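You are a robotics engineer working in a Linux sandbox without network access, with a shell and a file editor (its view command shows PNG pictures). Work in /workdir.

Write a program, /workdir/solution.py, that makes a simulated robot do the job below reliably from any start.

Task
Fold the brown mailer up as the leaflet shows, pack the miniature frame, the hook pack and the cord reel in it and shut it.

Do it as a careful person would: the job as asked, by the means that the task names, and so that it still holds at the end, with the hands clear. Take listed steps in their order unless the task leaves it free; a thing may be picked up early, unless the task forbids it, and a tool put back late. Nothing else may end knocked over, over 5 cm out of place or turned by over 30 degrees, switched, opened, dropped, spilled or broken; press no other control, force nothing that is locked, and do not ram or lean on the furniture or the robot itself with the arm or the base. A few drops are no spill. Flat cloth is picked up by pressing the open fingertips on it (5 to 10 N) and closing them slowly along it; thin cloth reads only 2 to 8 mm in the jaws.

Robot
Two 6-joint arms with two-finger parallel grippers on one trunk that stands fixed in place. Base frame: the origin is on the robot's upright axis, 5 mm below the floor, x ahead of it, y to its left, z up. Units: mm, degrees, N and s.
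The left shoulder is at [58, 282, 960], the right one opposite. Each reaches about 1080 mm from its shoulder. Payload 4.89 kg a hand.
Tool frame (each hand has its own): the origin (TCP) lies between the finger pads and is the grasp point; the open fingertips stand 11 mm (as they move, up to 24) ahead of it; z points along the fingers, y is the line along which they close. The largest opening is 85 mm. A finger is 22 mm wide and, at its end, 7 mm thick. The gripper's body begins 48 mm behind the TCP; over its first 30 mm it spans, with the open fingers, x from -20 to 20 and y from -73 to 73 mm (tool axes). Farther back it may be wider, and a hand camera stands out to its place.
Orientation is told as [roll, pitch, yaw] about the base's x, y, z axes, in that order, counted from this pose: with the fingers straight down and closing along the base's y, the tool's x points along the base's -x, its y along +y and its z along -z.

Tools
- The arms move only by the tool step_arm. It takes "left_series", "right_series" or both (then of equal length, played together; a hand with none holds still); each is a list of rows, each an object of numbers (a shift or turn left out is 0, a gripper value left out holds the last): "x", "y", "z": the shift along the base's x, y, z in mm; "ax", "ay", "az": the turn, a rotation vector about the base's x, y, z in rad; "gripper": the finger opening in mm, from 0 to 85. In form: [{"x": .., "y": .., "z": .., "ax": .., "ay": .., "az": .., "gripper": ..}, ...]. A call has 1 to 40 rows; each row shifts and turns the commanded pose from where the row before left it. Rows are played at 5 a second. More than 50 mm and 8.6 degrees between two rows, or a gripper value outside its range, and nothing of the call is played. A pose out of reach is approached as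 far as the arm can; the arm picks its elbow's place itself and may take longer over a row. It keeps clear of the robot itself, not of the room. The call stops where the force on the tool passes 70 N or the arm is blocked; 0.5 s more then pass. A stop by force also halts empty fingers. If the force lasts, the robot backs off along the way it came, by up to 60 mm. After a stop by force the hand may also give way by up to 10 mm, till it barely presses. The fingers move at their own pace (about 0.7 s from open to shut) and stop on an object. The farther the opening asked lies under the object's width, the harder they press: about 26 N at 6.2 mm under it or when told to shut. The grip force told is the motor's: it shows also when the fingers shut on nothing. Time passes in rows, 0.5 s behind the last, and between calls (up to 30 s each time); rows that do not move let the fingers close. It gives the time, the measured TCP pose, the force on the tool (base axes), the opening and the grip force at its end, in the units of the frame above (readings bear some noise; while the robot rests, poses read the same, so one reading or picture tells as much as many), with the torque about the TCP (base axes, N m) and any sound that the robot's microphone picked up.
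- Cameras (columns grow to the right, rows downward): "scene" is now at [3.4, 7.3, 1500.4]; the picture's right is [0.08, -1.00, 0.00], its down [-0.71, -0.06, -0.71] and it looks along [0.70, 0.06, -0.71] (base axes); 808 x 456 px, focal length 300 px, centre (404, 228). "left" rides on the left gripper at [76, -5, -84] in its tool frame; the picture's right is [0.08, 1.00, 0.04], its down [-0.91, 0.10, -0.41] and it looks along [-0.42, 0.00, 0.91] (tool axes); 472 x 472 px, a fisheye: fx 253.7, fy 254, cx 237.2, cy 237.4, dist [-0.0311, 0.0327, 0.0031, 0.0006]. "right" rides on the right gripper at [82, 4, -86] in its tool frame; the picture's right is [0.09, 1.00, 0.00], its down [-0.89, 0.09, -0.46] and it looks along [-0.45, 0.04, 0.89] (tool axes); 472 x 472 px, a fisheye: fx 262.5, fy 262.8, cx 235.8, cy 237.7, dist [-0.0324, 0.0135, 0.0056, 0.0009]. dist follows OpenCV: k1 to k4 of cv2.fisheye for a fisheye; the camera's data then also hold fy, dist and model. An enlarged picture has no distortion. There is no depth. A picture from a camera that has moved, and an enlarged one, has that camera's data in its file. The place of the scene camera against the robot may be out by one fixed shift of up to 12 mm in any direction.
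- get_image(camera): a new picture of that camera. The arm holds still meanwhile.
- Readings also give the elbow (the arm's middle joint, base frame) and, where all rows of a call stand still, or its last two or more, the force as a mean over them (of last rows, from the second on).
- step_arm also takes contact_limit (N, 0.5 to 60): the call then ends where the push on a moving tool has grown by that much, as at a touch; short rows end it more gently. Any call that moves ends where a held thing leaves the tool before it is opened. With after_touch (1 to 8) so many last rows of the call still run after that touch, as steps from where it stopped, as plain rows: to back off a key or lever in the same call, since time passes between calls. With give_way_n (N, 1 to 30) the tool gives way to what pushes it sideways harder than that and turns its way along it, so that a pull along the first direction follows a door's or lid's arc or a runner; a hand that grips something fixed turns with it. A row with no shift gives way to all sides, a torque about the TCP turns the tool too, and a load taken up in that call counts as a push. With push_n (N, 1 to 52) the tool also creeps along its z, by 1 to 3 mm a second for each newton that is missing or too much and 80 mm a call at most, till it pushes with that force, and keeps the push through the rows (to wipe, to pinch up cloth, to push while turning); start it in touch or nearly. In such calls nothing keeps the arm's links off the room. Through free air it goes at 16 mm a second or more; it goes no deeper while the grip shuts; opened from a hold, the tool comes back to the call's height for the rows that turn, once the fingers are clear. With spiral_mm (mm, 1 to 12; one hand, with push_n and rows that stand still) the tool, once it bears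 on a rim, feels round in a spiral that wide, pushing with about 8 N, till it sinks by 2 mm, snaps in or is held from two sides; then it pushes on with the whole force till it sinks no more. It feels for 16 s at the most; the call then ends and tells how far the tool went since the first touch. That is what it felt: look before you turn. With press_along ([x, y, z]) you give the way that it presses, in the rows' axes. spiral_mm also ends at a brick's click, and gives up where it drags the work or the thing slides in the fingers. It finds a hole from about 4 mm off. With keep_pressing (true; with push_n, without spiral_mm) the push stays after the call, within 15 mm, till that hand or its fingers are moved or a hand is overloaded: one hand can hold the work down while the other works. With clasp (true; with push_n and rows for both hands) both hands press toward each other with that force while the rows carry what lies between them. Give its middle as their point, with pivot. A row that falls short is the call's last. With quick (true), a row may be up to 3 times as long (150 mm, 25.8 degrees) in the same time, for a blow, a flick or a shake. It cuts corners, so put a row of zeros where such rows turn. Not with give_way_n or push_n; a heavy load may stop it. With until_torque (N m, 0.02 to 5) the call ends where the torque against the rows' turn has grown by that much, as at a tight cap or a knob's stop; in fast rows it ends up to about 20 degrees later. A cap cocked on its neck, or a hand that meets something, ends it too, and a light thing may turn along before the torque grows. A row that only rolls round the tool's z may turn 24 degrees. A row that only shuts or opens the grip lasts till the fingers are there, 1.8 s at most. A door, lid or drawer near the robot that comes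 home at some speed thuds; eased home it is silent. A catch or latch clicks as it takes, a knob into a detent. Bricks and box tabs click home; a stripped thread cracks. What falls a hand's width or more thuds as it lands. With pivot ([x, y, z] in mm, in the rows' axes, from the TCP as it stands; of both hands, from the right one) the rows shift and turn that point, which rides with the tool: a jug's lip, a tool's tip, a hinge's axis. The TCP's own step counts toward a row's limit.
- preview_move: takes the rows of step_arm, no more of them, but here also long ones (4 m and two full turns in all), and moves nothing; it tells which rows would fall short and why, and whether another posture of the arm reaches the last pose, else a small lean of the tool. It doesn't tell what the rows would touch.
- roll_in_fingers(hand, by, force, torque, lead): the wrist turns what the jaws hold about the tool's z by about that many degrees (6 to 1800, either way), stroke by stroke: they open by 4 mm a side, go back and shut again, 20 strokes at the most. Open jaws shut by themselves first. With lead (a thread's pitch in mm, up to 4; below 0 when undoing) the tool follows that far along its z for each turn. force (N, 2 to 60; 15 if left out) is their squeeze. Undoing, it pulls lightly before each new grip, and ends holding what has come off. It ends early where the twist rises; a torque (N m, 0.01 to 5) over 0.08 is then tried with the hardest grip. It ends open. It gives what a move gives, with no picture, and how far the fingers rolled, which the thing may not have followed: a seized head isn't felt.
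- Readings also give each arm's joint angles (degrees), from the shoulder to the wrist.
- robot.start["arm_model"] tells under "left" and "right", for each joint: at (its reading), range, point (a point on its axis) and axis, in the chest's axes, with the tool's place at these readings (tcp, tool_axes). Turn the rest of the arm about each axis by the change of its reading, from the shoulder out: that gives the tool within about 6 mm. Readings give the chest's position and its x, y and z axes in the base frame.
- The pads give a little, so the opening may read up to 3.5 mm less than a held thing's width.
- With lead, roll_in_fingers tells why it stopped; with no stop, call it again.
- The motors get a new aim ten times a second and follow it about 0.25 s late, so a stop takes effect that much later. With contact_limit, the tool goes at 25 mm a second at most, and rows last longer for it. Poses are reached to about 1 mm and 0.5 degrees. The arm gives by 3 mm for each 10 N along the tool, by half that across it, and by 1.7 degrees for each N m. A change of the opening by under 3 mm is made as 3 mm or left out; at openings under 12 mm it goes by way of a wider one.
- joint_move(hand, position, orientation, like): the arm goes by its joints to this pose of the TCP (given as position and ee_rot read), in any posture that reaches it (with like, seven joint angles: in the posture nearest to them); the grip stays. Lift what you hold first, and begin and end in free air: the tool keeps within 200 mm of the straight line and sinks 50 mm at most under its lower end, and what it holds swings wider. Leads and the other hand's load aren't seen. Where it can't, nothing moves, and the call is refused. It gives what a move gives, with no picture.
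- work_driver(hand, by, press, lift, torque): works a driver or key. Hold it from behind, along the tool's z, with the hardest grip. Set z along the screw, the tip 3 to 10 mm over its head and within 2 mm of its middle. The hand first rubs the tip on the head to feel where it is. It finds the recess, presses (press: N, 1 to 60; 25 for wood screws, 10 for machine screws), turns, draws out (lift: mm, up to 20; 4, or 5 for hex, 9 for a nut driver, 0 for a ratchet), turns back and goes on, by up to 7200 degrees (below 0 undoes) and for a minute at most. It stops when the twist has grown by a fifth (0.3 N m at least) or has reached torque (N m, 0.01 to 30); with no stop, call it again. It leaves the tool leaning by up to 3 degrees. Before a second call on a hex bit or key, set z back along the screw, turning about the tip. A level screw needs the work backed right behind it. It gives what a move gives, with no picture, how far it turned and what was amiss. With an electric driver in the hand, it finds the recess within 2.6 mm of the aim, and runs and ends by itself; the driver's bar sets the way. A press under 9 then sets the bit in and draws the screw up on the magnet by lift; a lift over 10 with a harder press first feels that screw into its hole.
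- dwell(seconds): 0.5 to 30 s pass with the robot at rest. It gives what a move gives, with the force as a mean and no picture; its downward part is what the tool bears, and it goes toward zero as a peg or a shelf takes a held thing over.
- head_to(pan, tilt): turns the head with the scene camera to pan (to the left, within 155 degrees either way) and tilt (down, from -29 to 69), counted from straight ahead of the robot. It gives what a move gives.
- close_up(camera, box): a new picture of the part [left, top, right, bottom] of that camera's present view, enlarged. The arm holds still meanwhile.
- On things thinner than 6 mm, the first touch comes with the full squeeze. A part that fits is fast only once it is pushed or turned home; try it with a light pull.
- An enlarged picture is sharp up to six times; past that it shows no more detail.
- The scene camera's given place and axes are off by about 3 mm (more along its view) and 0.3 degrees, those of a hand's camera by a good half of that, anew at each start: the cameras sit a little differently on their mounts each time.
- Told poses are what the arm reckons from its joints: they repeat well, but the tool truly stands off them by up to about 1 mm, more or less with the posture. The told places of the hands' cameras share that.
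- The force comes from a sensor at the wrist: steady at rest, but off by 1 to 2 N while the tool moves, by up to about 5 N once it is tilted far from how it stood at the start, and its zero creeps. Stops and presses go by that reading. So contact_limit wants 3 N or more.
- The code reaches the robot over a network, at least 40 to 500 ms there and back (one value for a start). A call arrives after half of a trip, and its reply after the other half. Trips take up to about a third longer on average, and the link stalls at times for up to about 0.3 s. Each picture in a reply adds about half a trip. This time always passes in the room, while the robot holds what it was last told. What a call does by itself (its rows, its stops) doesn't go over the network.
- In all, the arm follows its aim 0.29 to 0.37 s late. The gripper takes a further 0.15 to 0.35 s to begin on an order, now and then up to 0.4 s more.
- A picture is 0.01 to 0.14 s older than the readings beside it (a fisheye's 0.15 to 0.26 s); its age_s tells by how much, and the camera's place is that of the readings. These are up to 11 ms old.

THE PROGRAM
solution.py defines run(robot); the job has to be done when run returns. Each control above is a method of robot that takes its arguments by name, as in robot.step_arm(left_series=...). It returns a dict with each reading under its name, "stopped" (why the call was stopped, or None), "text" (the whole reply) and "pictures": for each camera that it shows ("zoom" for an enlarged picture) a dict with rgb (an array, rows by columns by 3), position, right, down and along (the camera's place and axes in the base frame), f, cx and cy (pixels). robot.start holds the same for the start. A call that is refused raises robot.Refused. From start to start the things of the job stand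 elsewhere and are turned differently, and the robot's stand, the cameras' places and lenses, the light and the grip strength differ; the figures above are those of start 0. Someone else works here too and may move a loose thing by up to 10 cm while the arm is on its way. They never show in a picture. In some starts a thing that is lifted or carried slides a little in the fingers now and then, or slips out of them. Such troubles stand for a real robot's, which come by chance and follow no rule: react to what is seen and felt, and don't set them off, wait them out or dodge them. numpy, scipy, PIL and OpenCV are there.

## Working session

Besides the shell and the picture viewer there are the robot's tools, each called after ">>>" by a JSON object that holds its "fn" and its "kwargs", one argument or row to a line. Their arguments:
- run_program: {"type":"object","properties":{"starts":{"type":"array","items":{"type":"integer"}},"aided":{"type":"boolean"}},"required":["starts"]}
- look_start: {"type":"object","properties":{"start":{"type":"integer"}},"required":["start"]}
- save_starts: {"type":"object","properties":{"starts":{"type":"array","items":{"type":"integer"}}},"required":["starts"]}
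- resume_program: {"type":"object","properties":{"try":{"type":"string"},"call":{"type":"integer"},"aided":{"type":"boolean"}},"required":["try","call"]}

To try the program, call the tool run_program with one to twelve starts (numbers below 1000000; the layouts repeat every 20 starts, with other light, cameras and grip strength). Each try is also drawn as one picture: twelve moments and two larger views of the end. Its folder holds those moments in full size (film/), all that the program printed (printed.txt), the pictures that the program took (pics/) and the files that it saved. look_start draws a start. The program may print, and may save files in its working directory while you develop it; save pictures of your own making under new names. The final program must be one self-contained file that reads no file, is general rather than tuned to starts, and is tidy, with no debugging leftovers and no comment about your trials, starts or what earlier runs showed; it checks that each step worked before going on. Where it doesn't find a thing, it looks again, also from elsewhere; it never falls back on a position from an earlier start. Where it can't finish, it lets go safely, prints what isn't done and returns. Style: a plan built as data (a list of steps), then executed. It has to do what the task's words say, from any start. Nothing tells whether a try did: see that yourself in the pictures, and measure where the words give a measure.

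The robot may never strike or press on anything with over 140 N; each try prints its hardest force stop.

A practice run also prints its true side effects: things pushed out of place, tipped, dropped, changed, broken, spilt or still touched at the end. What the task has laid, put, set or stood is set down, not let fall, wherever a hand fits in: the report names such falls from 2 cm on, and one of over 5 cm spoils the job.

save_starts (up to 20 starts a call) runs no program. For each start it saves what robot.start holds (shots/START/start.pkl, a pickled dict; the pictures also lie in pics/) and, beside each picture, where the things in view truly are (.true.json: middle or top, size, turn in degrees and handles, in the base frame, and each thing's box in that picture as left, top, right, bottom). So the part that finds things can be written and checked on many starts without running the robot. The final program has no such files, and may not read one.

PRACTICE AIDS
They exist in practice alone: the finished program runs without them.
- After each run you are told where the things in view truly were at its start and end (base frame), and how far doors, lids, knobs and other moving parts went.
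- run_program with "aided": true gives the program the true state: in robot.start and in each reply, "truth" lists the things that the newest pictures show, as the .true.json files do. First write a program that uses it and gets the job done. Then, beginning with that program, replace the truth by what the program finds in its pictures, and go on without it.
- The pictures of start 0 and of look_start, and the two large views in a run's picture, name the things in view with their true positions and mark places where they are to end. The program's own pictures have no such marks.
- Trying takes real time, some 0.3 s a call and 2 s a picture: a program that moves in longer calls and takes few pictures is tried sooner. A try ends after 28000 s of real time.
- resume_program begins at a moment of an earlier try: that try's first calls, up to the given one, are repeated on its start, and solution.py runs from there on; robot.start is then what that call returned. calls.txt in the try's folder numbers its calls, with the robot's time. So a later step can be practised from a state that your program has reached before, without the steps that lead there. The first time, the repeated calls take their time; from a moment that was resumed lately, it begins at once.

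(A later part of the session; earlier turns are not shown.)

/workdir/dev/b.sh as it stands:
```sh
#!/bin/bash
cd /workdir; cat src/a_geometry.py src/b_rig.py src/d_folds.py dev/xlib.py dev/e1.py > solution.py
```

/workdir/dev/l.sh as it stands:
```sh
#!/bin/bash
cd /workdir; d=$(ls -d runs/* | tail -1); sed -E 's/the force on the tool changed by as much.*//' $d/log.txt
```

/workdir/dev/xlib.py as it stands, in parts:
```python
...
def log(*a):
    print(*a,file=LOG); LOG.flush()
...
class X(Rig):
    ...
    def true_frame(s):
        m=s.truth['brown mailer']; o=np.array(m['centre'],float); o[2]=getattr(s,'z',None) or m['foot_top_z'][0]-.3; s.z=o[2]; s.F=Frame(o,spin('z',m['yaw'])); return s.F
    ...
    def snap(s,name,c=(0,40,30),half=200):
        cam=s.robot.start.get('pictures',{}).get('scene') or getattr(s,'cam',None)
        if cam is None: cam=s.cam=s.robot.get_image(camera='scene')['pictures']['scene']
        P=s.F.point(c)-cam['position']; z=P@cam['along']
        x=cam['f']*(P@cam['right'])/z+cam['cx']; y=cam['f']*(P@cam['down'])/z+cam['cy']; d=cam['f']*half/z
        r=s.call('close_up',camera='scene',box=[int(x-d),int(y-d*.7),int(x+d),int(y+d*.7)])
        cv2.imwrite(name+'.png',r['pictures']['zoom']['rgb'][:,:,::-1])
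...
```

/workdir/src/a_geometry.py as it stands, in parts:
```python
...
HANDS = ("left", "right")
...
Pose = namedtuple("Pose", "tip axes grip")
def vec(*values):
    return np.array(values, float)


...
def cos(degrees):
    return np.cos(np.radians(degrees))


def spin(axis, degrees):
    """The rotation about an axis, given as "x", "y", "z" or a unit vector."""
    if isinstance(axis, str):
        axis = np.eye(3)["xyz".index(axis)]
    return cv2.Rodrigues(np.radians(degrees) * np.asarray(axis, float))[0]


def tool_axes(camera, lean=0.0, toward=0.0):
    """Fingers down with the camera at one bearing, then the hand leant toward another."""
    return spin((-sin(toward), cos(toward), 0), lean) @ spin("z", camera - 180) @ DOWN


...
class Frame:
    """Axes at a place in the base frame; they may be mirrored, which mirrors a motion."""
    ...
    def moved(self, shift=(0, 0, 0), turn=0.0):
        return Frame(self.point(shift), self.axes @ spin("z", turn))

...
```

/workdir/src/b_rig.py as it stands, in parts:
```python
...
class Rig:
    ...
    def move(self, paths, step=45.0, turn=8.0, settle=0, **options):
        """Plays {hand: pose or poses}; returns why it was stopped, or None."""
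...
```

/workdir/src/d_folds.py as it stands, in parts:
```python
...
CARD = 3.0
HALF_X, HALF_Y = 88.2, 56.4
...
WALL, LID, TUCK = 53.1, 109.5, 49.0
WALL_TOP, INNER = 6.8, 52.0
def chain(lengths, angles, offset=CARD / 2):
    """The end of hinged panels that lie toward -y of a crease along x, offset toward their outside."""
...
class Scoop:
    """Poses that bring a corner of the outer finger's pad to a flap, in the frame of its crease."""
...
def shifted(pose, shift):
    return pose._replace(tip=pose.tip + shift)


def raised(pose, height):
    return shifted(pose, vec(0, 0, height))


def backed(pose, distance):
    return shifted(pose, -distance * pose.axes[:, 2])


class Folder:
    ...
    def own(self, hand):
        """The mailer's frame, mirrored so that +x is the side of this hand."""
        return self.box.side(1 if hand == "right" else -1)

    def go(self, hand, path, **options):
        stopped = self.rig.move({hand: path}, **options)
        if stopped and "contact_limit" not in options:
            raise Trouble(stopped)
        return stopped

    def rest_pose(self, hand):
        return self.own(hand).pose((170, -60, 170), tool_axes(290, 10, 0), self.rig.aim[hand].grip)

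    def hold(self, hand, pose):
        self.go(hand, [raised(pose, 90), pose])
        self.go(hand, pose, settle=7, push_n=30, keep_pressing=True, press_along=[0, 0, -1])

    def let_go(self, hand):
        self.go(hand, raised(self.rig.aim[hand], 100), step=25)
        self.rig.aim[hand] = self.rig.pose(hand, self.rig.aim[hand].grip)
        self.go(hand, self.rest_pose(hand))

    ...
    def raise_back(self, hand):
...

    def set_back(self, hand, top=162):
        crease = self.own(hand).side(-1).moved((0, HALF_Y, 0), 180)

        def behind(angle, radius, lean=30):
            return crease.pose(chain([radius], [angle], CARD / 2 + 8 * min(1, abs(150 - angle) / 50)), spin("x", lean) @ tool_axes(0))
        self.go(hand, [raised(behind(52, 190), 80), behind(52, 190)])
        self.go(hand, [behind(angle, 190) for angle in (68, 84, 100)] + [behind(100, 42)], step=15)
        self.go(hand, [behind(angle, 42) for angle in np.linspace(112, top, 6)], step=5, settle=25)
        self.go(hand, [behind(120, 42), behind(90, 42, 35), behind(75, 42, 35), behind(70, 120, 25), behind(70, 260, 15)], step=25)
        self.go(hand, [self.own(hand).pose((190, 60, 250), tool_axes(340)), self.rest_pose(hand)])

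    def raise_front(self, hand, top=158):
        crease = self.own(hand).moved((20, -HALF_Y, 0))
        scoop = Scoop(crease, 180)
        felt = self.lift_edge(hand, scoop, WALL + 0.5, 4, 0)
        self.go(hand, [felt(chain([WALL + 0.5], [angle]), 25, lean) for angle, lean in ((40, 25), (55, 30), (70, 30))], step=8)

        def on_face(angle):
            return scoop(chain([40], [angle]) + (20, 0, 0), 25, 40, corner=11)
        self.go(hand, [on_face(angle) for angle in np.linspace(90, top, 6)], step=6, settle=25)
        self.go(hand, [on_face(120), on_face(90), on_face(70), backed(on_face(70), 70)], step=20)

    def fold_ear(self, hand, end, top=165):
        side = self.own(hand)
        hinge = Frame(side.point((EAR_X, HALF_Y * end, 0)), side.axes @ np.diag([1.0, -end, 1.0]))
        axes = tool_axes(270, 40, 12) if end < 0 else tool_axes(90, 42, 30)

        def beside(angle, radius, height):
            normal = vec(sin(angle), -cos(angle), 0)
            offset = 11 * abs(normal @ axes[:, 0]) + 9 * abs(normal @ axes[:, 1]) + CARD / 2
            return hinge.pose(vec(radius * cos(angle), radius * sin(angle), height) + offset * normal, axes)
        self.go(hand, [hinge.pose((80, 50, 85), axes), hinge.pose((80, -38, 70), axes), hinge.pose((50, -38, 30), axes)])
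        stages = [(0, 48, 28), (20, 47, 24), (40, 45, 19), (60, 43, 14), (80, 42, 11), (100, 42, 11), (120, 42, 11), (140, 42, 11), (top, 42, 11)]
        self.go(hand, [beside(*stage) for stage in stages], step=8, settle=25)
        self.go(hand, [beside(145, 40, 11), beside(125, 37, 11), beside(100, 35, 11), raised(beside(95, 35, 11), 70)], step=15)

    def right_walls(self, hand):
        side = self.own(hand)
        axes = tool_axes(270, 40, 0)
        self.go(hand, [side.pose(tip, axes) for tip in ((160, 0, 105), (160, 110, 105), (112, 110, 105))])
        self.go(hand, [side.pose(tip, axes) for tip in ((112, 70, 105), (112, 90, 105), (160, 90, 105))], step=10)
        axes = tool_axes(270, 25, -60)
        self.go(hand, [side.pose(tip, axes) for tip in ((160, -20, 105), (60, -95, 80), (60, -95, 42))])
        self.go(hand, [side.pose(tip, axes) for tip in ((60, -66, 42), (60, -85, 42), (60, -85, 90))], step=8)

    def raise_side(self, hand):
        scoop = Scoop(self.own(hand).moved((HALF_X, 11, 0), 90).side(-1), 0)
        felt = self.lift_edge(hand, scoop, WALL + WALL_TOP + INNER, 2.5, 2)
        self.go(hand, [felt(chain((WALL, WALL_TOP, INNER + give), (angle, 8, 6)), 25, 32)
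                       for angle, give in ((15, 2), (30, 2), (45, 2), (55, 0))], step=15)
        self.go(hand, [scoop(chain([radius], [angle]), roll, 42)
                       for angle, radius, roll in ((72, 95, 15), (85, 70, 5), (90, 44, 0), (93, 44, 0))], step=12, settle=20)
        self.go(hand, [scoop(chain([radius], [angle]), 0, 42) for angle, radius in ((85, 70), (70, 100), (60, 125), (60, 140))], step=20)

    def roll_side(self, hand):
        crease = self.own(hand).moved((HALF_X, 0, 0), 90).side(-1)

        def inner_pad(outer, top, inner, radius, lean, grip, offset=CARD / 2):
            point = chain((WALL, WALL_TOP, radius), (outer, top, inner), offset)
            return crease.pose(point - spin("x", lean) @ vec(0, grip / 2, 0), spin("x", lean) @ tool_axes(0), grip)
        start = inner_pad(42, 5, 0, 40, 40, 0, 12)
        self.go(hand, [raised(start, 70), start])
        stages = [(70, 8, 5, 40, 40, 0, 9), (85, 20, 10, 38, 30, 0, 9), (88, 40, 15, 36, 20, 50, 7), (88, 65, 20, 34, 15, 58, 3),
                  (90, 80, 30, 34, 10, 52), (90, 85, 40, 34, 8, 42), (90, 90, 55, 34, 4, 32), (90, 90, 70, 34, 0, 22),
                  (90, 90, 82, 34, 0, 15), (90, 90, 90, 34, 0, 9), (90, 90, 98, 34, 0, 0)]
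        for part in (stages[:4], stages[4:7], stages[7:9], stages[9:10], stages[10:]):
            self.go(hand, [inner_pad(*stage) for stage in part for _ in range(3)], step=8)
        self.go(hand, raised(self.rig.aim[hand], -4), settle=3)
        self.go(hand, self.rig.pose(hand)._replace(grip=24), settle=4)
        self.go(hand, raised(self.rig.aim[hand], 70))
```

```bash
cd /workdir && cat dev/orthos.py; cat dev/geom.py | head -40; python3 - <<'E'
import json,glob,numpy as np
for s in range(20):
    t={}
    for f in glob.glob(f'shots/{s}/pics/*.true.json'):
        d=json.load(open(f)); d=d if isinstance(d,list) else d.get('things',d)
        for q in d: t[q['name']]=q
    m=t['brown mailer']; l=t.get('mailer leaflet')
    print(s,m['centre'],m['yaw'],l and l['yaw'])
E
```

```text
import json,glob,pickle,numpy as np,cv2,sys
tiles=[]
for s in map(int,sys.argv[1:]):
    T={}
    for f in glob.glob(f'shots/{s}/pics/*.true.json'):
        for t in json.load(open(f))['things']: T[t['name']]=t
    p=pickle.load(open(f'shots/{s}/start.pkl','rb'))['pictures']['scene']; c=np.array(T['brown mailer']['centre']); a=np.radians(T['brown mailer']['yaw'])
    V,U=np.meshgrid(np.arange(560,-240,-2.5),np.arange(-420,530,2.5),indexing='ij')
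    P=c+np.stack([U*np.cos(a)-V*np.sin(a),U*np.sin(a)+V*np.cos(a),0*U],-1)-p['position']; z=P@p['along']
    o=cv2.remap(p['rgb'][:,:,::-1].copy(),(p['f']*(P@p['right'])/z+p['cx']).astype('f4'),(p['f']*(P@p['down'])/z+p['cy']).astype('f4'),cv2.INTER_LINEAR)
    o=cv2.convertScaleAbs(o,alpha=1.3); cv2.putText(o,f"{s} y{T['brown mailer']['yaw']:.0f} {c[:2].astype(int)}",(3,16),0,0.5,(0,255,255),1)
    for u in range(-400,501,100):
        for v in range(-200,501,100): cv2.circle(o,(int((u+420)/2.5),int((560-v)/2.5)),1+(u==0 and v==0),(0,0,255),-1)
    tiles.append(o)
cv2.imwrite('dev/m.png',np.vstack([np.hstack(tiles[i:i+5]) for i in range(0,len(tiles),5)]))
import json,glob,pickle,numpy as np,collections
acc=collections.defaultdict(list)
for s in range(20):
    T={}
    for f in glob.glob(f'shots/{s}/pics/*.true.json'):
        for t in json.load(open(f))['things']: T[t['name']]=t
    m=T['brown mailer']; a=np.radians(m['yaw']); R=np.array([[np.cos(a),-np.sin(a),0],[np.sin(a),np.cos(a),0],[0,0,1]]); c=np.array(m['centre'])
    for n,t in T.items():
        if n.startswith('brown mailer ') and 'pivot' in t:
            h=t.get('handles',[t['centre']])[0]
            acc[n].append(np.r_[R.T@(t['pivot']-c),R.T@(t['centre']-c),R.T@(h-c),R.T@t['axis']])
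    print(s,m['yaw'],[(n[:9],np.round(R.T@(t['centre']-c))[:2].tolist(), t['yaw']-m['yaw']) for n,t in T.items() if 'centre' in t and 'yaw' in t and n!='brown mailer'])
for n,v in sorted(acc.items()): print(n,len(v),np.round(np.mean(v,0),1))
0 [646.0, -76.0, 747.0] -53.0 -39.0
1 [544.0, 87.0, 748.0] -55.0 -38.0
2 [530.0, 49.0, 751.0] -65.0 -43.0
3 [584.0, -111.0, 741.0] -58.0 None
4 [530.0, -78.0, 738.0] -40.0 None
5 [736.0, -110.0, 746.0] -36.0 -43.0
6 [463.0, -121.0, 734.0] -55.0 -53.0
7 [496.0, -116.0, 736.0] -23.0 -46.0
8 [571.0, -232.0, 737.0] -60.0 None
9 [493.0, -158.0, 736.0] -40.0 -51.0
10 [492.0, 68.0, 733.0] -128.0 None
11 [584.0, 81.0, 750.0] -12.0 -35.0
12 [519.0, -98.0, 739.0] -47.0 -48.0
13 [557.0, 41.0, 748.0] -107.0 None
14 [568.0, -121.0, 751.0] -71.0 None
15 [623.0, -192.0, 742.0] -47.0 None
16 [412.0, 44.0, 737.0] -114.0 -96.0
17 [554.0, -61.0, 743.0] -15.0 -43.0
18 [489.0, -182.0, 750.0] -82.0 None
19 [553.0, -205.0, 748.0] -30.0 -49.0
```

```bash
cd /workdir && python3 dev/orthos.py $(seq 0 19) && python3 -c "
import cv2; i=cv2.imread('dev/m.png'); print(i.shape)"
```

```text
(1280, 1900, 3)
```

View /workdir/dev/m.png

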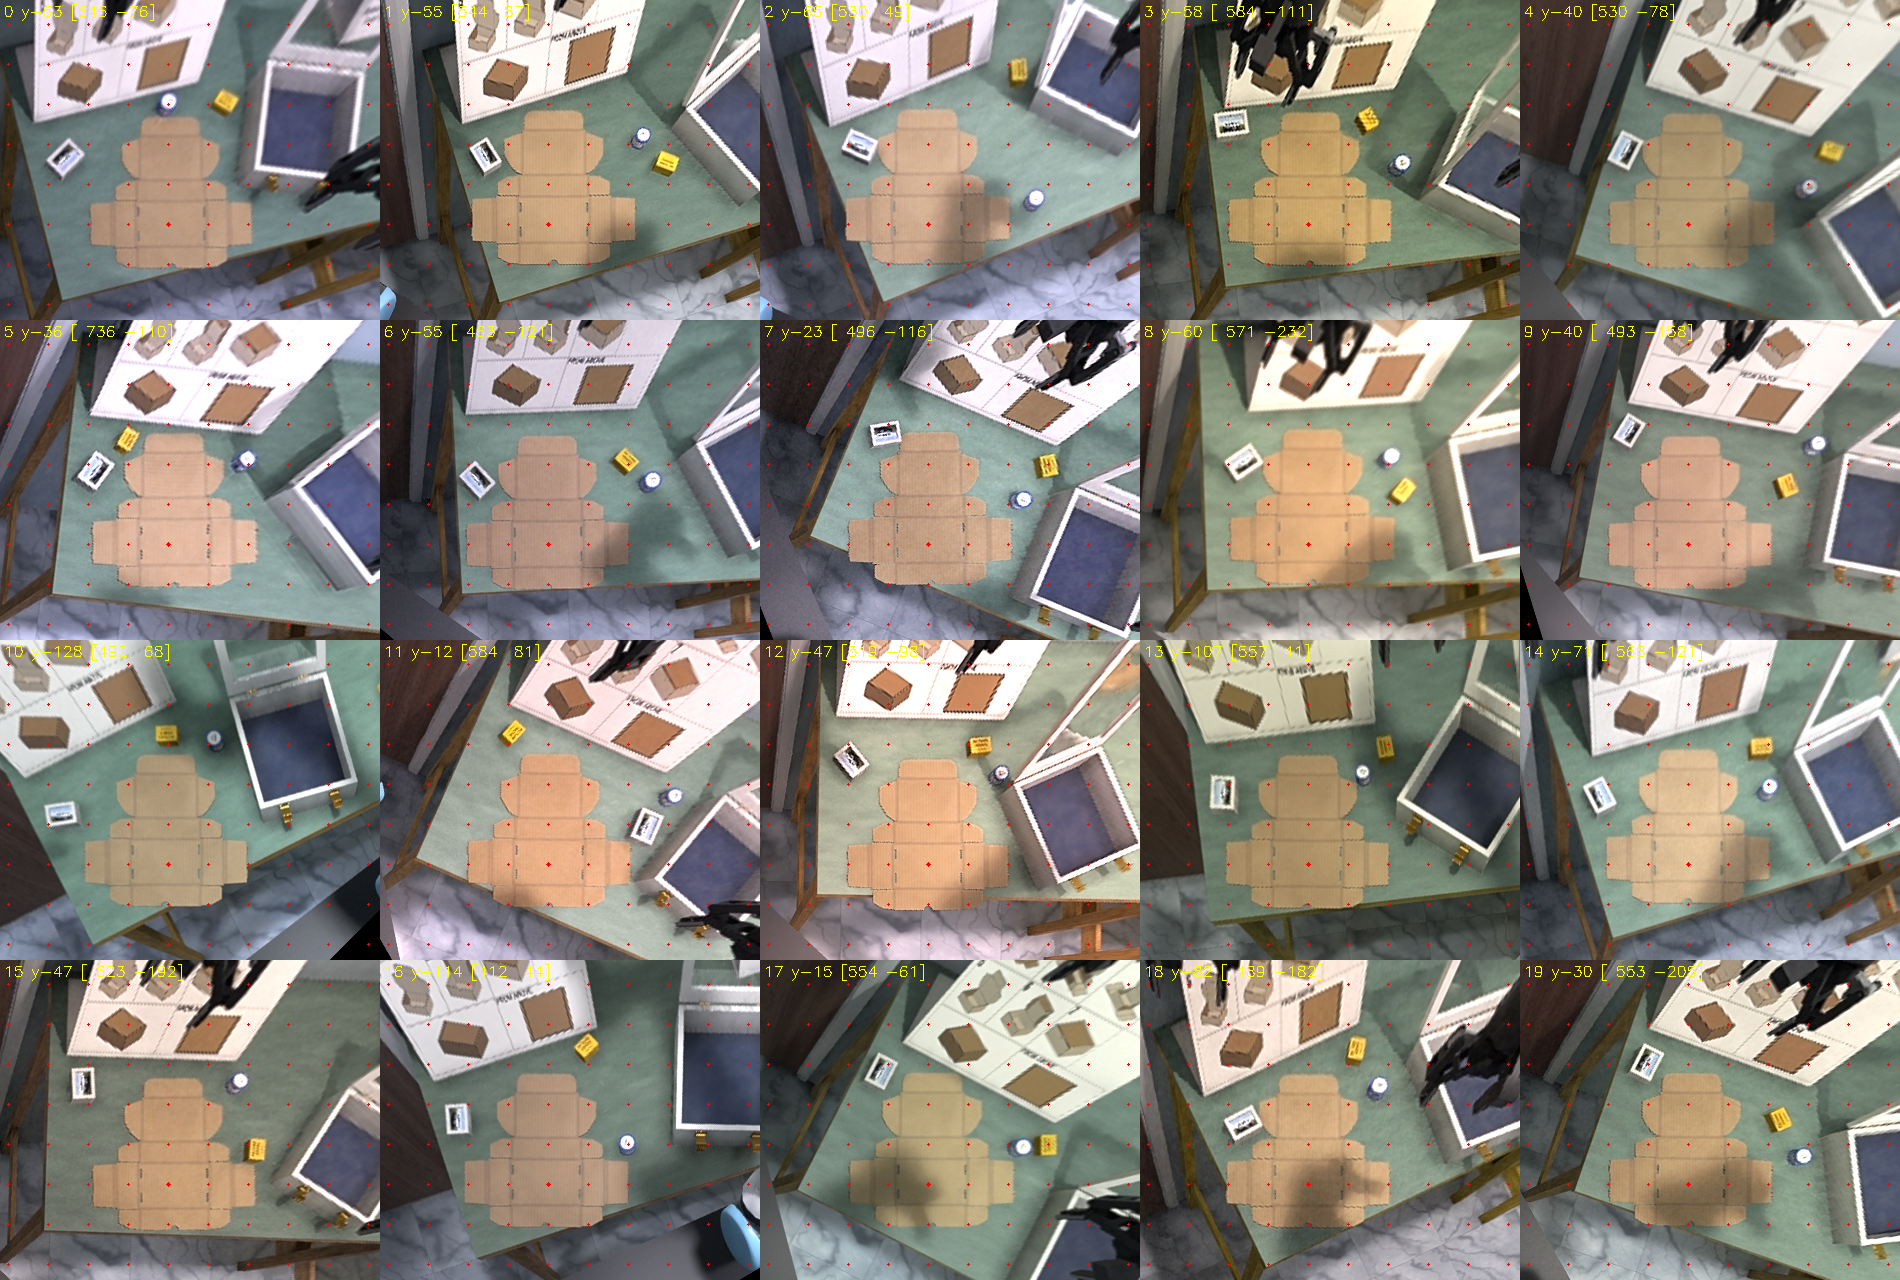

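```bash
cd /workdir
python3 - <<'E'
p='src/d_folds.py'; s=open(p).read()
a=s.index('    def raise_front'); b=s.index('    def fold_ear')
s=s[:a]+'''    def drag(self, hand, pose, shift):
        self.go(hand, [raised(pose, 90), pose])
        self.go(hand, pose, settle=5, push_n=15, press_along=[0, 0, -1])
        self.go(hand, shifted(self.rig.aim[hand], shift), step=6, settle=2, push_n=15, press_along=[0, 0, -1])
        self.go(hand, raised(self.rig.aim[hand], 30))
        self.rig.aim[hand] = self.rig.pose(hand, self.rig.aim[hand].grip)

    def raise_front(self, hand, top=162):
        crease = self.own(hand).moved((26, -HALF_Y, 0))

        def behind(angle, radius, lean, gap=0.0):
            offset = CARD / 2 + 11 * abs(cos(angle + lean - 90)) + gap
            return crease.pose(chain([radius], [angle], offset), tool_axes(270, lean, 270))
        below = behind(0, 40, 55, 22)
        outside = shifted(below, -45 * crease.axes[:, 1])
        self.go(hand, [raised(outside, 120), outside, below])
        self.go(hand, [behind(*stage) for stage in ((0, 40, 55, 8), (15, 40, 55, 4), (35, 40, 55), (60, 40, 50), (90, 40, 45))], step=8)
        self.go(hand, [behind(angle, 38, 40) for angle in np.linspace(105, top, 5)], step=6, settle=25)
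        self.go(hand, [behind(120, 38, 40), behind(90, 38, 40), behind(80, 38, 40, 15), backed(behind(80, 38, 40, 15), 80)], step=20)

    def handle(self, hand, tilt=0.0):
        pivot = self.own(hand).moved((HALF_X, 0, 0))
        pivot = Frame(pivot.origin, pivot.axes @ spin("y", tilt))
        return pivot.pose((32 - HALF_X, -HALF_Y, 8), tool_axes(0, 18, 0))

    def grab(self, hand):
        pose = self.handle(hand)
        self.go(hand, [raised(pose, 100)._replace(grip=50), pose._replace(grip=50)])
        self.go(hand, pose, settle=4)
        self.bear_down(hand)

    def bear_down(self, hand):
        self.go(hand, self.rig.aim[hand], settle=7, push_n=25, keep_pressing=True, press_along=[0, 0, -1])

    def ease(self, hand):
        self.go(hand, self.rig.aim[hand], settle=7, push_n=2, press_along=[0, 0, -1])

    def release(self, hand):
        self.ease(hand)
        self.go(hand, self.rig.aim[hand]._replace(grip=40), settle=3)
        self.let_go(hand)

'''+s[b:]
a=s.index('    def right_walls'); b=s.index('    def roll_side')
s=s[:a]+'''    def right_walls(self, hand):
        side = self.own(hand)
        axes = tool_axes(270, 40, 0)
        self.go(hand, [side.pose(tip, axes) for tip in ((160, 0, 105), (160, 120, 105), (112, 120, 105))])
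        self.go(hand, [side.pose(tip, axes) for tip in ((112, 70, 105), (112, 95, 105), (160, 95, 105))], step=10)

    def raise_side(self, hand, holder):
        scoop = Scoop(self.own(hand).moved((HALF_X, 11, 0), 90).side(-1), 0)
        length = WALL + WALL_TOP + INNER
        outside, under = (scoop(vec(0, -reach, 12), 0, 45) for reach in (length + 20, length - 14))
        self.go(hand, [raised(outside, 90), outside])
        self.ease(holder)
        self.go(holder, raised(self.handle(holder, 7), 2), turn=2)
        self.go(hand, under)
        self.rig.snap('t',(0,0,40),220)
        self.go(holder, raised(self.handle(holder), -1), turn=2)
        self.bear_down(holder)
        for part in ((15, 25), (35, 45), (55,)):
            self.go(hand, [scoop(chain([length - 12], [angle], CARD / 2 + 10 * max(0, 1 - angle / 35)), 0, 45) for angle in part], step=15)
        self.go(hand, [scoop(chain([radius], [angle]), 0, 42)
                       for angle, radius in ((72, 90), (85, 70), (90, 44), (93, 44))], step=12, settle=20)
        self.go(hand, [scoop(chain([radius], [angle]), 0, 42) for angle, radius in ((85, 70), (70, 100), (60, 125), (60, 140))], step=20)

'''+s[b:]
s=s.replace("def set_back(self, hand, top=162)","def set_back(self, hand, top=170)")
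open(p,'w').write(s)
E
cat > dev/e1.py <<'E'
def run(robot):
    x=X(robot); j=Folder(x); L,R=HANDS
    def loc(): j.box=x.true_frame()
    loc()
    x.move({h:j.rest_pose(h) for h in HANDS})
    j.drag(R,j.box.pose((0,10,9),tool_axes(270),85),j.box.axes@vec(0,-62,0)); loc()
    j.hold(R,j.box.pose((0,0,12),tool_axes(0,48,270)))
    j.raise_back(L); j.set_back(L); j.let_go(R); loc()
    j.hold(L,j.box.pose((-30,8,9),tool_axes(270,20,180))); loc()
    j.raise_front(R); j.go(R,j.rest_pose(R)); loc(); x.snap('a',(0,0,40),220)
    j.go(L,shifted(x.aim[L],j.box.axes@vec(-45,45,0)),step=6,settle=2,push_n=15,press_along=[0,0,-1]); j.let_go(L); loc()
    j.grab(L); loc(); j.fold_ear(R,-1); j.fold_ear(R,1); j.go(R,j.rest_pose(R)); j.release(L); loc()
    j.grab(R); loc()
    j.fold_ear(L,-1); j.fold_ear(L,1); j.right_walls(L)
    j.raise_side(L,R); loc(); j.roll_side(L); x.snap('b',(0,0,40),170)
E
dev/b.sh
```

```text
(no output)
```

>>> {"fn": "run_program", "kwargs": {
  "starts": [2],
  "aided": true
}}

```text
start 2: the program crashed; ended at 11 s after 5 calls; force stops 0; side effects: none; picture: runs/028_start2/film.png
truly, at the start (base frame, mm): brown mailer middle [530.0, 49.0, 751.0], turned -65.0 degrees; miniature frame middle [613.0, 271.0, 757.0], turned -90.0 degrees; brown mailer inside top [534.0, 51.0, 752.0], turned -65.0 degrees; hook pack middle [934.0, -1.0, 758.0], turned -151.0 degrees; cord reel middle [673.0, -167.0, 758.0], turned 129.0 degrees; light switch rocker middle [902.0, 379.0, 1202.0], turned to 7.0 degrees (shut -7.0, open 7.0); brown mailer right inner wall middle [605.0, -109.0, 751.0], turned to 0.0 degrees (shut 90.0, open 0.0); brown mailer right wall top middle [592.0, -82.0, 751.0], turned to 0.0 degrees (shut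 90.0, open 0.0); mailer leaflet middle [852.0, 287.0, 882.0], turned -43.0 degrees; brown mailer right outer wall middle [579.0, -55.0, 751.0], turned to -0.0 degrees (shut 90.0, open 0.0); brown mailer right back ear middle [651.0, -16.0, 751.0], turned to 0.0 degrees (shut 90.0, open 0.0); brown mailer right front ear middle [503.0, -85.0, 751.0], turned to -0.0 degrees (shut 90.0, open 0.0); brown mailer left lid wing middle [639.0, 206.0, 751.0], turned to 0.0 degrees (shut 90.0, open 0.0); brown mailer right lid wing middle [721.0, 32.0, 751.0], turned to 0.0 degrees (shut 90.0, open 0.0); brown mailer left back ear middle [557.0, 183.0, 751.0], turned to 0.0 degrees (shut 90.0, open 0.0); door lever middle [626.0, 685.0, 1030.0], turned to -0.0 degrees (shut 0.0, open 40.0)
truly, at the end (base frame, mm): brown mailer middle [478.0, 25.0, 751.0], turned -65.0 degrees; miniature frame middle [613.0, 271.0, 757.0], turned -90.0 degrees; brown mailer inside top [482.0, 27.0, 752.0], turned -65.0 degrees; hook pack middle [934.0, -1.0, 758.0], turned -151.0 degrees; cord reel middle [673.0, -167.0, 758.0], turned 129.0 degrees; brown mailer back wall middle [553.0, 61.0, 751.0], turned to 0.0 degrees (shut 90.0, open 0.0); brown mailer front wall middle [403.0, -11.0, 751.0], turned to 0.1 degrees (shut 90.0, open 0.0); brown mailer left outer wall middle [429.0, 129.0, 751.0], turned to 0.2 degrees (shut 90.0, open 0.0); brown mailer right outer wall middle [527.0, -79.0, 751.0], turned to 0.2 degrees (shut 90.0, open 0.0); brown mailer right back ear middle [599.0, -39.0, 751.0], turned to 0.0 degrees (shut 90.0, open 0.0); brown mailer left back ear middle [505.0, 159.0, 751.0], turned to 0.0 degrees (shut 90.0, open 0.0); brown mailer right front ear middle [451.0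, -109.0, 751.0], turned to 0.0 degrees (shut 90.0, open 0.0); brown mailer left front ear middle [357.0, 89.0, 751.0], turned to 0.0 degrees (shut 90.0, open 0.0); brown mailer left wall top middle [416.0, 156.0, 751.0], turned to 0.0 degrees (shut 90.0, open 0.0); brown mailer right wall top middle [540.0, -106.0, 751.0], turned to -0.0 degrees (shut 90.0, open 0.0); brown mailer lid middle [627.0, 95.0, 751.0], turned to -0.0 degrees (shut 90.0, open 0.0)
truly, parts that move: light switch rocker turns from -7 (shut) to 7 (open) degrees: 7 at the start, 7 to 7 on the way, 7 at the end; brown mailer right inner wall turns from 90 (shut) to 0 (open) degrees: 0 at the start, 0 to 0 on the way, 0 at the end; brown mailer right wall top turns from 90 (shut) to 0 (open) degrees: 0 at the start, 0 to 0 on the way, -0 at the end; brown mailer right outer wall turns from 90 (shut) to 0 (open) degrees: -0 at the start, -0 to 0.2 on the way, 0.2 at the end; brown mailer right back ear turns from 90 (shut) to 0 (open) degrees: 0 at the start, 0 to 0 on the way, 0 at the end; brown mailer right front ear turns from 90 (shut) to 0 (open) degrees: -0 at the start, -0 to -0 on the way, 0 at the end; brown mailer left lid wing turns from 90 (shut) to 0 (open) degrees: 0 at the start, 0 to 0 on the way, 0 at the end; brown mailer right lid wing turns from 90 (shut) to 0 (open) degrees: 0 at the start, 0 to 0 on the way, 0 at the end
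Traceback (most recent call last):
  File "solution.py", line 406, in run
    j.drag(R,j.box.pose((0,10,9),tool_axes(270),85),j.box.axes@vec(0,-62,0)); loc()
    ~~~~~~^^^^^^^^^^^^^^^^^^^^^^^^^^^^^^^^^^^^^^^^^^^^^^^^^^^^^^^^^^^^^^^^^^
  File "solution.py", line 268, in drag
    self.go(hand, raised(self.rig.aim[hand], 30))
    ~~~~~~~^^^^^^^^^^^^^^^^^^^^^^^^^^^^^^^^^^^^^^
  File "solution.py", line 186, in go
    raise Trouble(stopped)
<run_path>.Trouble: stopped in row 1 (right hand): the held thing left the tool; the commanded pose is now the measured one
```

```bash
cd /workdir && dev/l.sh | cut -c1-170
```

```text
[1] run L(-171 -60 170|1 0 1|85) R(169 -60 170|0 0 0|85) box(0 0 2 y-65 t0) 
[2] drag R(0 10 8|0 -1 1|85) 
[3] drag R(0 10 2|1 -5 15|85) 
[4] drag R(0 -48 0|0 5 13|85) box(0 -57 2 y-65 t0) 
[5] drag R(0 -52 24|0 0 0|85) ['stopped in row 1 (right hand): the held thing left the tool; the commanded pose ']
```

```bash
cd /workdir && python3 - <<'E'
p='src/d_folds.py'; s=open(p).read()
a=s.index('    def drag'); b=s.index('    def raise_front')
s=s[:a]+'''    def drag(self, hand, pose, shift):
        self.go(hand, [raised(pose, 90), pose])
        self.go(hand, pose, settle=5, push_n=12, press_along=[0, 0, -1])
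        self.go(hand, [shifted(self.rig.aim[hand], share * shift) for share in (1.06, 1)], step=6, settle=2, push_n=12, press_along=[0, 0, -1])
        self.bear_down(hand)

'''+s[b:]
s=s.replace('''        self.go(hand, pose, settle=4)
        self.bear_down(hand)
''','''        self.go(hand, pose, settle=4)
        if shift is not None:
            self.go(hand, shifted(pose, shift), step=10)
        self.bear_down(hand)
''').replace("def grab(self, hand):","def grab(self, hand, shift=None):").replace("push_n=25, keep","push_n=30, keep")
open(p,'w').write(s)
E
cat > dev/e1.py <<'E'
def run(robot):
    x=X(robot); j=Folder(x); L,R=HANDS
    def loc(): j.box=x.true_frame()
    loc()
    x.move({h:j.rest_pose(h) for h in HANDS})
    j.drag(R,j.box.pose((0,0,12),tool_axes(0,48,270)),j.box.axes@vec(0,-58,0)); loc()
    j.raise_back(L); j.set_back(L); j.let_go(R); loc()
    j.hold(L,j.box.pose((-30,8,9),tool_axes(270,20,180))); loc()
    j.raise_front(R); j.go(R,j.rest_pose(R)); loc(); x.snap('a',(0,0,40),220)
    j.let_go(L); loc()
    j.grab(L,j.box.axes@vec(-45,45,0)); loc(); j.fold_ear(R,-1); j.fold_ear(R,1); j.go(R,j.rest_pose(R)); j.release(L); loc()
    j.grab(R); loc()
    j.fold_ear(L,-1); j.fold_ear(L,1); j.right_walls(L)
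    j.raise_side(L,R); loc(); j.roll_side(L); x.snap('b',(0,0,40),170)
E
cat >> dev/xlib.py <<'E'
def run(robot):
    try: main(robot)
    except Trouble as e: log('TROUBLE',e)
E
sed -i 's/^def run(robot):/def main(robot):/' dev/e1.py; dev/b.sh
```

```text
(no output)
```

>>> {"fn": "run_program", "kwargs": {
  "starts": [2],
  "aided": true
}}

```text
start 2: the program ran to its end; ended at 247 s after 91 calls; force stops 0; side effects: mailer is still touched; mailer front is still touched; picture: runs/029_start2/film.png
truly, at the start (base frame, mm): brown mailer middle [530.0, 49.0, 751.0], turned -65.0 degrees; miniature frame middle [613.0, 271.0, 757.0], turned -90.0 degrees; brown mailer inside top [534.0, 51.0, 752.0], turned -65.0 degrees; hook pack middle [934.0, -1.0, 758.0], turned -151.0 degrees; cord reel middle [673.0, -167.0, 758.0], turned 129.0 degrees; light switch rocker middle [902.0, 379.0, 1202.0], turned to 7.0 degrees (shut -7.0, open 7.0); brown mailer right inner wall middle [605.0, -109.0, 751.0], turned to 0.0 degrees (shut 90.0, open 0.0); brown mailer right wall top middle [592.0, -82.0, 751.0], turned to 0.0 degrees (shut 90.0, open 0.0); mailer leaflet middle [852.0, 287.0, 882.0], turned -43.0 degrees; brown mailer right outer wall middle [579.0, -55.0, 751.0], turned to -0.0 degrees (shut 90.0, open 0.0); brown mailer right back ear middle [651.0, -16.0, 751.0], turned to 0.0 degrees (shut 90.0, open 0.0); brown mailer right front ear middle [503.0, -85.0, 751.0], turned to -0.0 degrees (shut 90.0, open 0.0); brown mailer left lid wing middle [639.0, 206.0, 751.0], turned to 0.0 degrees (shut 90.0, open 0.0); brown mailer right lid wing middle [721.0, 32.0, 751.0], turned to 0.0 degrees (shut 90.0, open 0.0); brown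 mailer left back ear middle [557.0, 183.0, 751.0], turned to 0.0 degrees (shut 90.0, open 0.0); door lever middle [626.0, 685.0, 1030.0], turned to -0.0 degrees (shut 0.0, open 40.0)
truly, at the end (base frame, mm): brown mailer middle [479.0, 25.0, 751.0], turned -64.0 degrees; miniature frame middle [613.0, 271.0, 757.0], turned -90.0 degrees; brown mailer inside top [482.0, 26.0, 752.0], turned -64.0 degrees; hook pack middle [934.0, -1.0, 758.0], turned -151.0 degrees; cord reel middle [673.0, -167.0, 758.0], turned 129.0 degrees; brown mailer front wall middle [405.0, -11.0, 751.0], turned to 0.0 degrees (shut 90.0, open 0.0); brown mailer right front ear middle [453.0, -110.0, 751.0], turned to 0.0 degrees (shut 90.0, open 0.0); brown mailer right outer wall middle [529.0, -79.0, 751.0], turned to 0.1 degrees (shut 90.0, open 0.0); brown mailer back wall middle [530.0, 50.0, 778.0], turned to 88.1 degrees (shut 90.0, open 0.0); brown mailer right wall top middle [542.0, -106.0, 751.0], turned to -0.0 degrees (shut 90.0, open 0.0); brown mailer right back ear middle [589.0, -39.0, 776.0], turned to -34.7 degrees (shut 90.0, open 0.0); brown mailer right inner wall middle [555.0, -132.0, 751.0], turned to -0.0 degrees (shut 90.0, open 0.0); brown mailer left front ear middle [357.0, 88.0, 751.0], turned to 0.0 degrees (shut 90.0, open 0.0); brown mailer lid middle [549.0, 59.0, 855.0], turned to -19.4 degrees (shut 90.0, open 0.0); brown mailer right lid wing middle [592.0, -27.0, 856.0], turned to 0.0 degrees (shut 90.0, open 0.0); brown mailer left outer wall middle [429.0, 128.0, 751.0], turned to 0.1 degrees (shut 90.0, open 0.0)
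truly, parts that move: light switch rocker turns from -7 (shut) to 7 (open) degrees: 7 at the start, 7 to 7 on the way, 7 at the end; brown mailer right inner wall turns from 90 (shut) to 0 (open) degrees: 0 at the start, 0 to 0 on the way, -0 at the end; brown mailer right wall top turns from 90 (shut) to 0 (open) degrees: 0 at the start, 0 to 0 on the way, -0 at the end; brown mailer right outer wall turns from 90 (shut) to 0 (open) degrees: -0 at the start, -0 to 0.3 on the way, 0.1 at the end; brown mailer right back ear turns from 90 (shut) to 0 (open) degrees: 0 at the start, -67.2 to 0 on the way, -34.7 at the end; brown mailer right front ear turns from 90 (shut) to 0 (open) degrees: -0 at the start, -0 to -0 on the way, 0 at the end; brown mailer left lid wing turns from 90 (shut) to 0 (open) degrees: 0 at the start, 0 to 0 on the way, 0 at the end; brown mailer right lid wing turns from 90 (shut) to 0 (open) degrees: 0 at the start, 0 to 0 on the way, 0 at the end
```

```bash
cd /workdir && dev/l.sh | cut -c1-170
```

```text
[1] main L(-170 -60 170|1 0 1|85) R(169 -60 170|0 0 -1|85) box(0 0 2 y-65 t0) 
[2] drag R(-1 1 11|2 2 -1|0) 
[3] drag R(-1 1 7|1 1 11|0) 
[4] drag R(0 -57 7|1 4 13|0) box(0 -54 2 y-65 t0) 
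[5] bear_down R(0 -57 7|4 3 30|0) 
[7] lift_edge L(-16 233 3|0 0 1|85) ['stopped in row 6 (left hand): 
edge 3.6 0.8 -2.7
[14] lift_edge L(-9 223 36|2 2 -1|85) B=4 lid=4 
[15] raise_back L(-10 148 175|2 2 -1|85) B=36 lid=18 tuck=4 
[16] raise_back L(-11 174 131|2 1 0|3) B=38 lid=14 tuck=-2 
[17] raise_back L(-11 174 131|1 -2 0|3) 
[18] raise_back L(-11 174 131|2 -5 -2|3) B=39 lid=12 
[19] raise_back L(-11 -40 152|4 8 -9|3) F=1 B=118 lid=6 tuck=-9 box(0 -2 3 y-65 t1) 
[20] raise_back L(-11 72 180|1 -2 -12|3) B=80 lid=4 tuck=-1 
[21] raise_back L(-10 78 250|1 0 0|50) B=63 
[22] set_back L(1 181 144|1 0 0|0) 
[23] set_back L(1 58 45|1 0 3|0) B=93 lid=6 
[24] set_back L(1 18 19|-1 7 15|0) B=157 lid=-46 eLB=-66 eRB=-66 
[25] set_back L(1 18 18|-1 6 15|0) eLB=-67 eRB=-67 
[26] set_back L(0 152 242|1 0 0|0) B=89 lid=-19 eLB=-35 eRB=-35 
[27] set_back L(-170 -62 169|0 0 0|0) 
[28] let_go R(-1 -4 94|2 2 -1|0) 
[29] let_go R(170 -60 170|0 -1 0|0) 
[30] hold L(-29 6 8|1 0 1|0) 
[31] hold L(-29 7 3|-5 -4 30|0) 
[32] raise_front R(26 -142 44|2 2 -1|0) ['right hand out of reach, approached as far as the arm can: row 10 (row 10: the a']
[33] raise_front R(26 -111 116|1 1 -2|0) 
[34] raise_front R(26 -68 93|1 1 -1|0) 
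[35] raise_front R(26 -186 170|0 2 -1|0) 
[36] main R(171 -105 245|0 0 0|0) 
[37] snap 
[38] let_go L(-30 6 92|1 -1 0|0) 
[39] let_go L(-170 -60 169|0 0 0|0) 
[40] grab L(-32 -57 8|1 0 1|50) 
[41] grab L(-32 -56 8|1 0 1|0) 
[42] grab L(-77 -12 8|1 0 0|0) 
[43] bear_down L(-76 -11 6|-2 -4 29|0) 
[44] fold_ear R(136 -140 105|0 -2 0|0) 
[45] fold_ear R(49 -78 86|0 -1 -1|0) 
[46] fold_ear R(49 -78 86|1 -1 0|0) 
[47] fold_ear R(92 -66 155|1 -2 -1|0) 
[48] fold_ear R(136 49 105|1 0 0|0) 
[49] fold_ear R(49 -11 85|1 -1 -1|0) 
[50] fold_ear R(49 -11 85|1 -1 -1|0) 
[51] fold_ear R(92 -24 155|1 0 -1|0) 
[52] main R(171 -105 245|0 0 0|0) 
[53] ease L(-77 -11 7|1 0 1|0) 
[54] release L(-77 -11 7|0 -1 2|40) box(0 -1 2 y-64 t0) 
[55] let_go L(-77 -12 107|1 0 0|40) 
[56] let_go L(-170 -60 170|0 0 0|40) 
[57] grab R(32 -101 83|0 -1 0|50) 
[58] grab R(32 -101 83|0 0 0|0) 
[59] bear_down R(32 -101 35|1 -1 0|0) 
[60] fold_ear L(-166 -64 76|2 0 0|0) ['left hand out of reach, approached as far as the arm can: row 7 (row 7: the arm ']
[61] fold_ear L(-78 -1 56|0 -1 1|0) 
[62] fold_ear L(-78 -1 56|1 -1 1|0) 
[63] fold_ear L(-121 10 126|1 -1 1|0) 
[64] fold_ear L(-183 32 129|2 -1 1|0) ['left hand out of reach, approached as far as the arm can: row 4 (row 4: the arm ']
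[65] fold_ear L(-183 32 129|2 -1 1|0) ['left hand out of reach, approached as far as the arm can: row 1 (row 1: the arm ']
[66] fold_ear L(-183 32 129|2 -1 1|0) 
[67] fold_ear L(-183 32 129|2 -1 1|0) ['left hand out of reach, approached as far as the arm can: row 1 (row 1: the arm ']
[68] right_walls L(-204 131 154|1 -1 1|0) 
[69] right_walls L(-252 106 155|2 0 1|0) 
[70] raise_side L(-282 12 100|1 -1 1|85) ['left hand out of reach, approached as far as the arm can: row 6 (row 6: the arm ']
[71] ease R(32 -102 16|0 -1 0|0) 
[72] raise_side R(34 -57 16|0 -1 -1|0) 
[73] raise_side L(-279 12 100|1 -1 1|85) ['left hand out of reach, approached as far as the arm can: row 1 (row 1: the arm ']
[74] snap 
[75] raise_side R(32 -57 6|0 -1 1|0) 
[76] bear_down R(32 -57 5|0 -8 30|0) F=0 
[77] raise_side L(-274 12 127|1 -1 1|85) 
[78] raise_side L(-253 12 159|1 -1 1|85) 
[79] raise_side L(-240 12 170|1 -1 1|85) 
[80] raise_side L(-179 13 132|1 -1 2|85) 
[81] raise_side L(-250 12 208|1 -1 1|85) 
[82] roll_side L(-291 12 121|2 -1 2|0) 
[83] roll_side L(-201 12 115|1 -1 1|58) 
[84] roll_side L(-199 11 84|0 0 1|32) 
[85] roll_side L(-205 12 79|1 0 0|15) 
[86] roll_side L(-207 12 78|1 -1 0|8) 
[87] roll_side L(-207 12 78|1 0 0|0) 
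[88] roll_side L(-207 12 74|0 0 1|0) 
[89] roll_side L(-330 23 132|1 -1 0|24) 
[90] roll_side L(-330 23 202|1 0 -1|24) 
[91] snap 
```

```bash
cd /workdir && ls runs/029_start2 runs/029_start2/film | head -30; sed -n 30,34p runs/029_start2/calls.txt | cut -c1-400; python3 - <<'E'
import pickle,pprint
s=pickle.load(open('shots/2/start.pkl','rb'))
pprint.pprint(s['arm_model'],width=200,compact=True)
print([k for k in s])
E
```

```text
runs/029_start2:
a.png
b.png
calls.txt
film
film.png
log.txt
pics
printed.txt
solution.py
t.png

runs/029_start2/film:
00_0s.png
01_18s.png
02_29s.png
03_51s.png
04_71s.png
05_91s.png
06_110s.png
07_133s.png
08_159s.png
09_194s.png
10_217s.png
11_247s.png
30 86.1 s step_arm
31 88.4 s step_arm
32 91.2 s step_arm
33 95.7 s step_arm
34 103.8 s step_arm
{'left': {'at': [-3.91, 13.62, 0.0, 86.38, 100.0, 90.01, -3.93],
          'axis': [[0.0, 0.0, -1.0], [-0.0682, 0.9977, 0.0], [0.0, 0.0, 0.0], [-0.0682, 0.9977, 0.0], [0.0682, -0.9977, 0.0], [0.9977, 0.0682, 0.0002], [-0.0002, -0.0001, 1.0]],
          'point': [[60.0, 420.0, 0.0], [69.4, 282.3, 0.0], [69.4, 282.3, 0.0], [160.3, 419.8, 413.1], [545.5, 446.2, 345.0], [554.1, 319.5, 345.0], [653.9, 326.3, 245.1]],
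          'range': [[-170.0, 170.0], [-95.0, 112.0], [0.0, 0.0], [2.0, 164.0], [-66.0, 273.0], [-170.0, 170.0], [-175.0, 175.0]],
          'slides': [False, False, False, False, False, False, False],
          'tcp': [653.9, 326.3, 103.0],
          'tool_axes': [[-1.0, 0.0003, -0.0002], [0.0003, 1.0, 0.0001], [0.0002, 0.0001, -1.0]]},
 'right': {'at': [11.2, 18.75, 0.0, 84.1, 102.82, 90.02, 11.17],
           'axis': [[0.0, 0.0, 1.0], [-0.1943, 0.9809, 0.0], [0.0, 0.0, 0.0], [-0.1943, 0.9809, 0.0], [0.1943, -0.9809, 0.0], [-0.9809, -0.1943, 0.0006], [-0.0005, -0.0005, -1.0]],
           'point': [[60.0, -420.0, 0.0], [33.2, -284.6, 0.0], [33.2, -284.6, 0.0], [192.7, -386.6, 402.4], [567.5, -312.3, 315.3], [542.9, -187.7, 315.3], [640.9, -168.4, 215.2]],
           'range': [[-170.0, 170.0], [-95.0, 112.0], [0.0, 0.0], [2.0, 164.0], [-66.0, 273.0], [-170.0, 170.0], [-175.0, 175.0]],
           'slides': [False, False, False, False, False, False, False],
           'tcp': [640.8, -168.4, 73.2],
           'tool_axes': [[-1.0, -0.0006, 0.0005], [-0.0006, 1.0, -0.0005], [-0.0005, -0.0005, -1.0]]}}
['stopped', 'text', 'time_s', 'left_position', 'left_ee_rot', 'left_contact_force', 'left_torque', 'left_width', 'left_finger_force', 'left_joint angles', 'left_elbow', 'right_position', 'right_ee_rot', 'right_contact_force', 'right_torque', 'right_width', 'right_finger_force', 'right_joint angles', 'right_elbow', 'chest position', 'chest axes', 'head pan, tilt', 'pictures', 'arm_model']
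```

View /workdir/runs/029_start2/film.png

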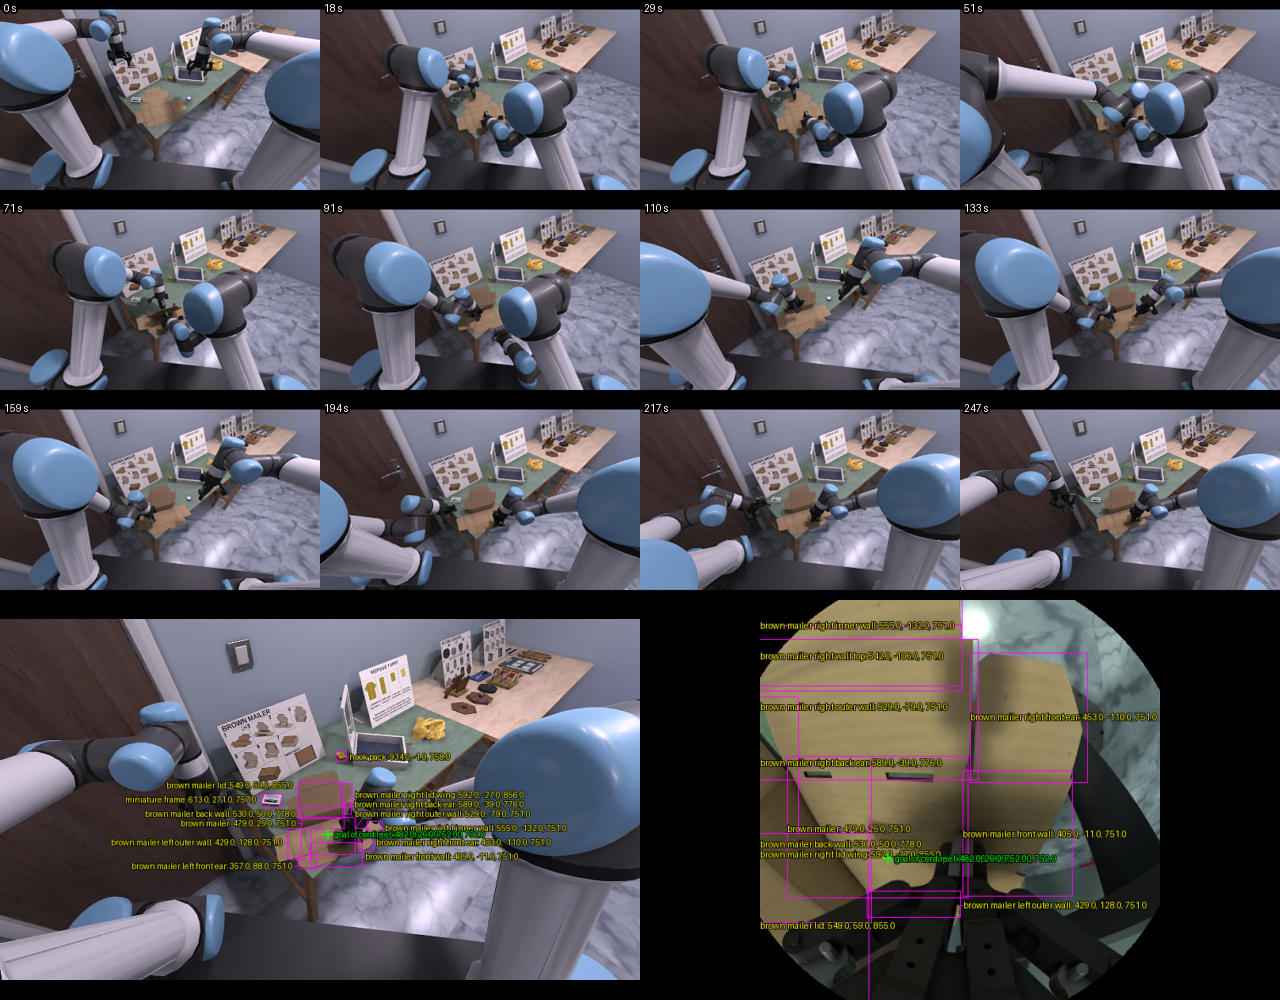

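```bash
cd /workdir
cp dev/e1.py dev/e_full.py
cat > dev/e1.py <<'E'
def main(robot):
    x=X(robot); out=[]
    rng=np.random.default_rng(1)
    for k in range(90):
        h=HANDS[k%2]; sg=1 if h=='left' else -1
        tip=vec(rng.uniform(230,420),sg*rng.uniform(-100,300),760+rng.uniform(0,60))
        if k>=60: tip=x.pose(HANDS[1-k%2]).tip+vec(rng.uniform(-90,90),0,rng.uniform(-60,100))
        pose=Pose(tip,tool_axes(180+rng.uniform(-90,90),rng.uniform(20,60) if k<60 else rng.uniform(0,30),180-sg*rng.uniform(-10,80)),x.aim[h].grip)
        rows=x.rows({h:[pose]},1,1)[h]; n=len(rows)
        row={a:rows[0][a]*n/40 for a in rows[0]}
        r=robot.preview_move(**{h+'_series':[row]*40})
        out.append((h,row,r['text']))
    pickle.dump((out,{k:v for k,v in robot.start.items() if k!='pictures'}),open('prev.pkl','wb'))
    log([k for k in r])
E
dev/b.sh
```

```text
(no output)
```

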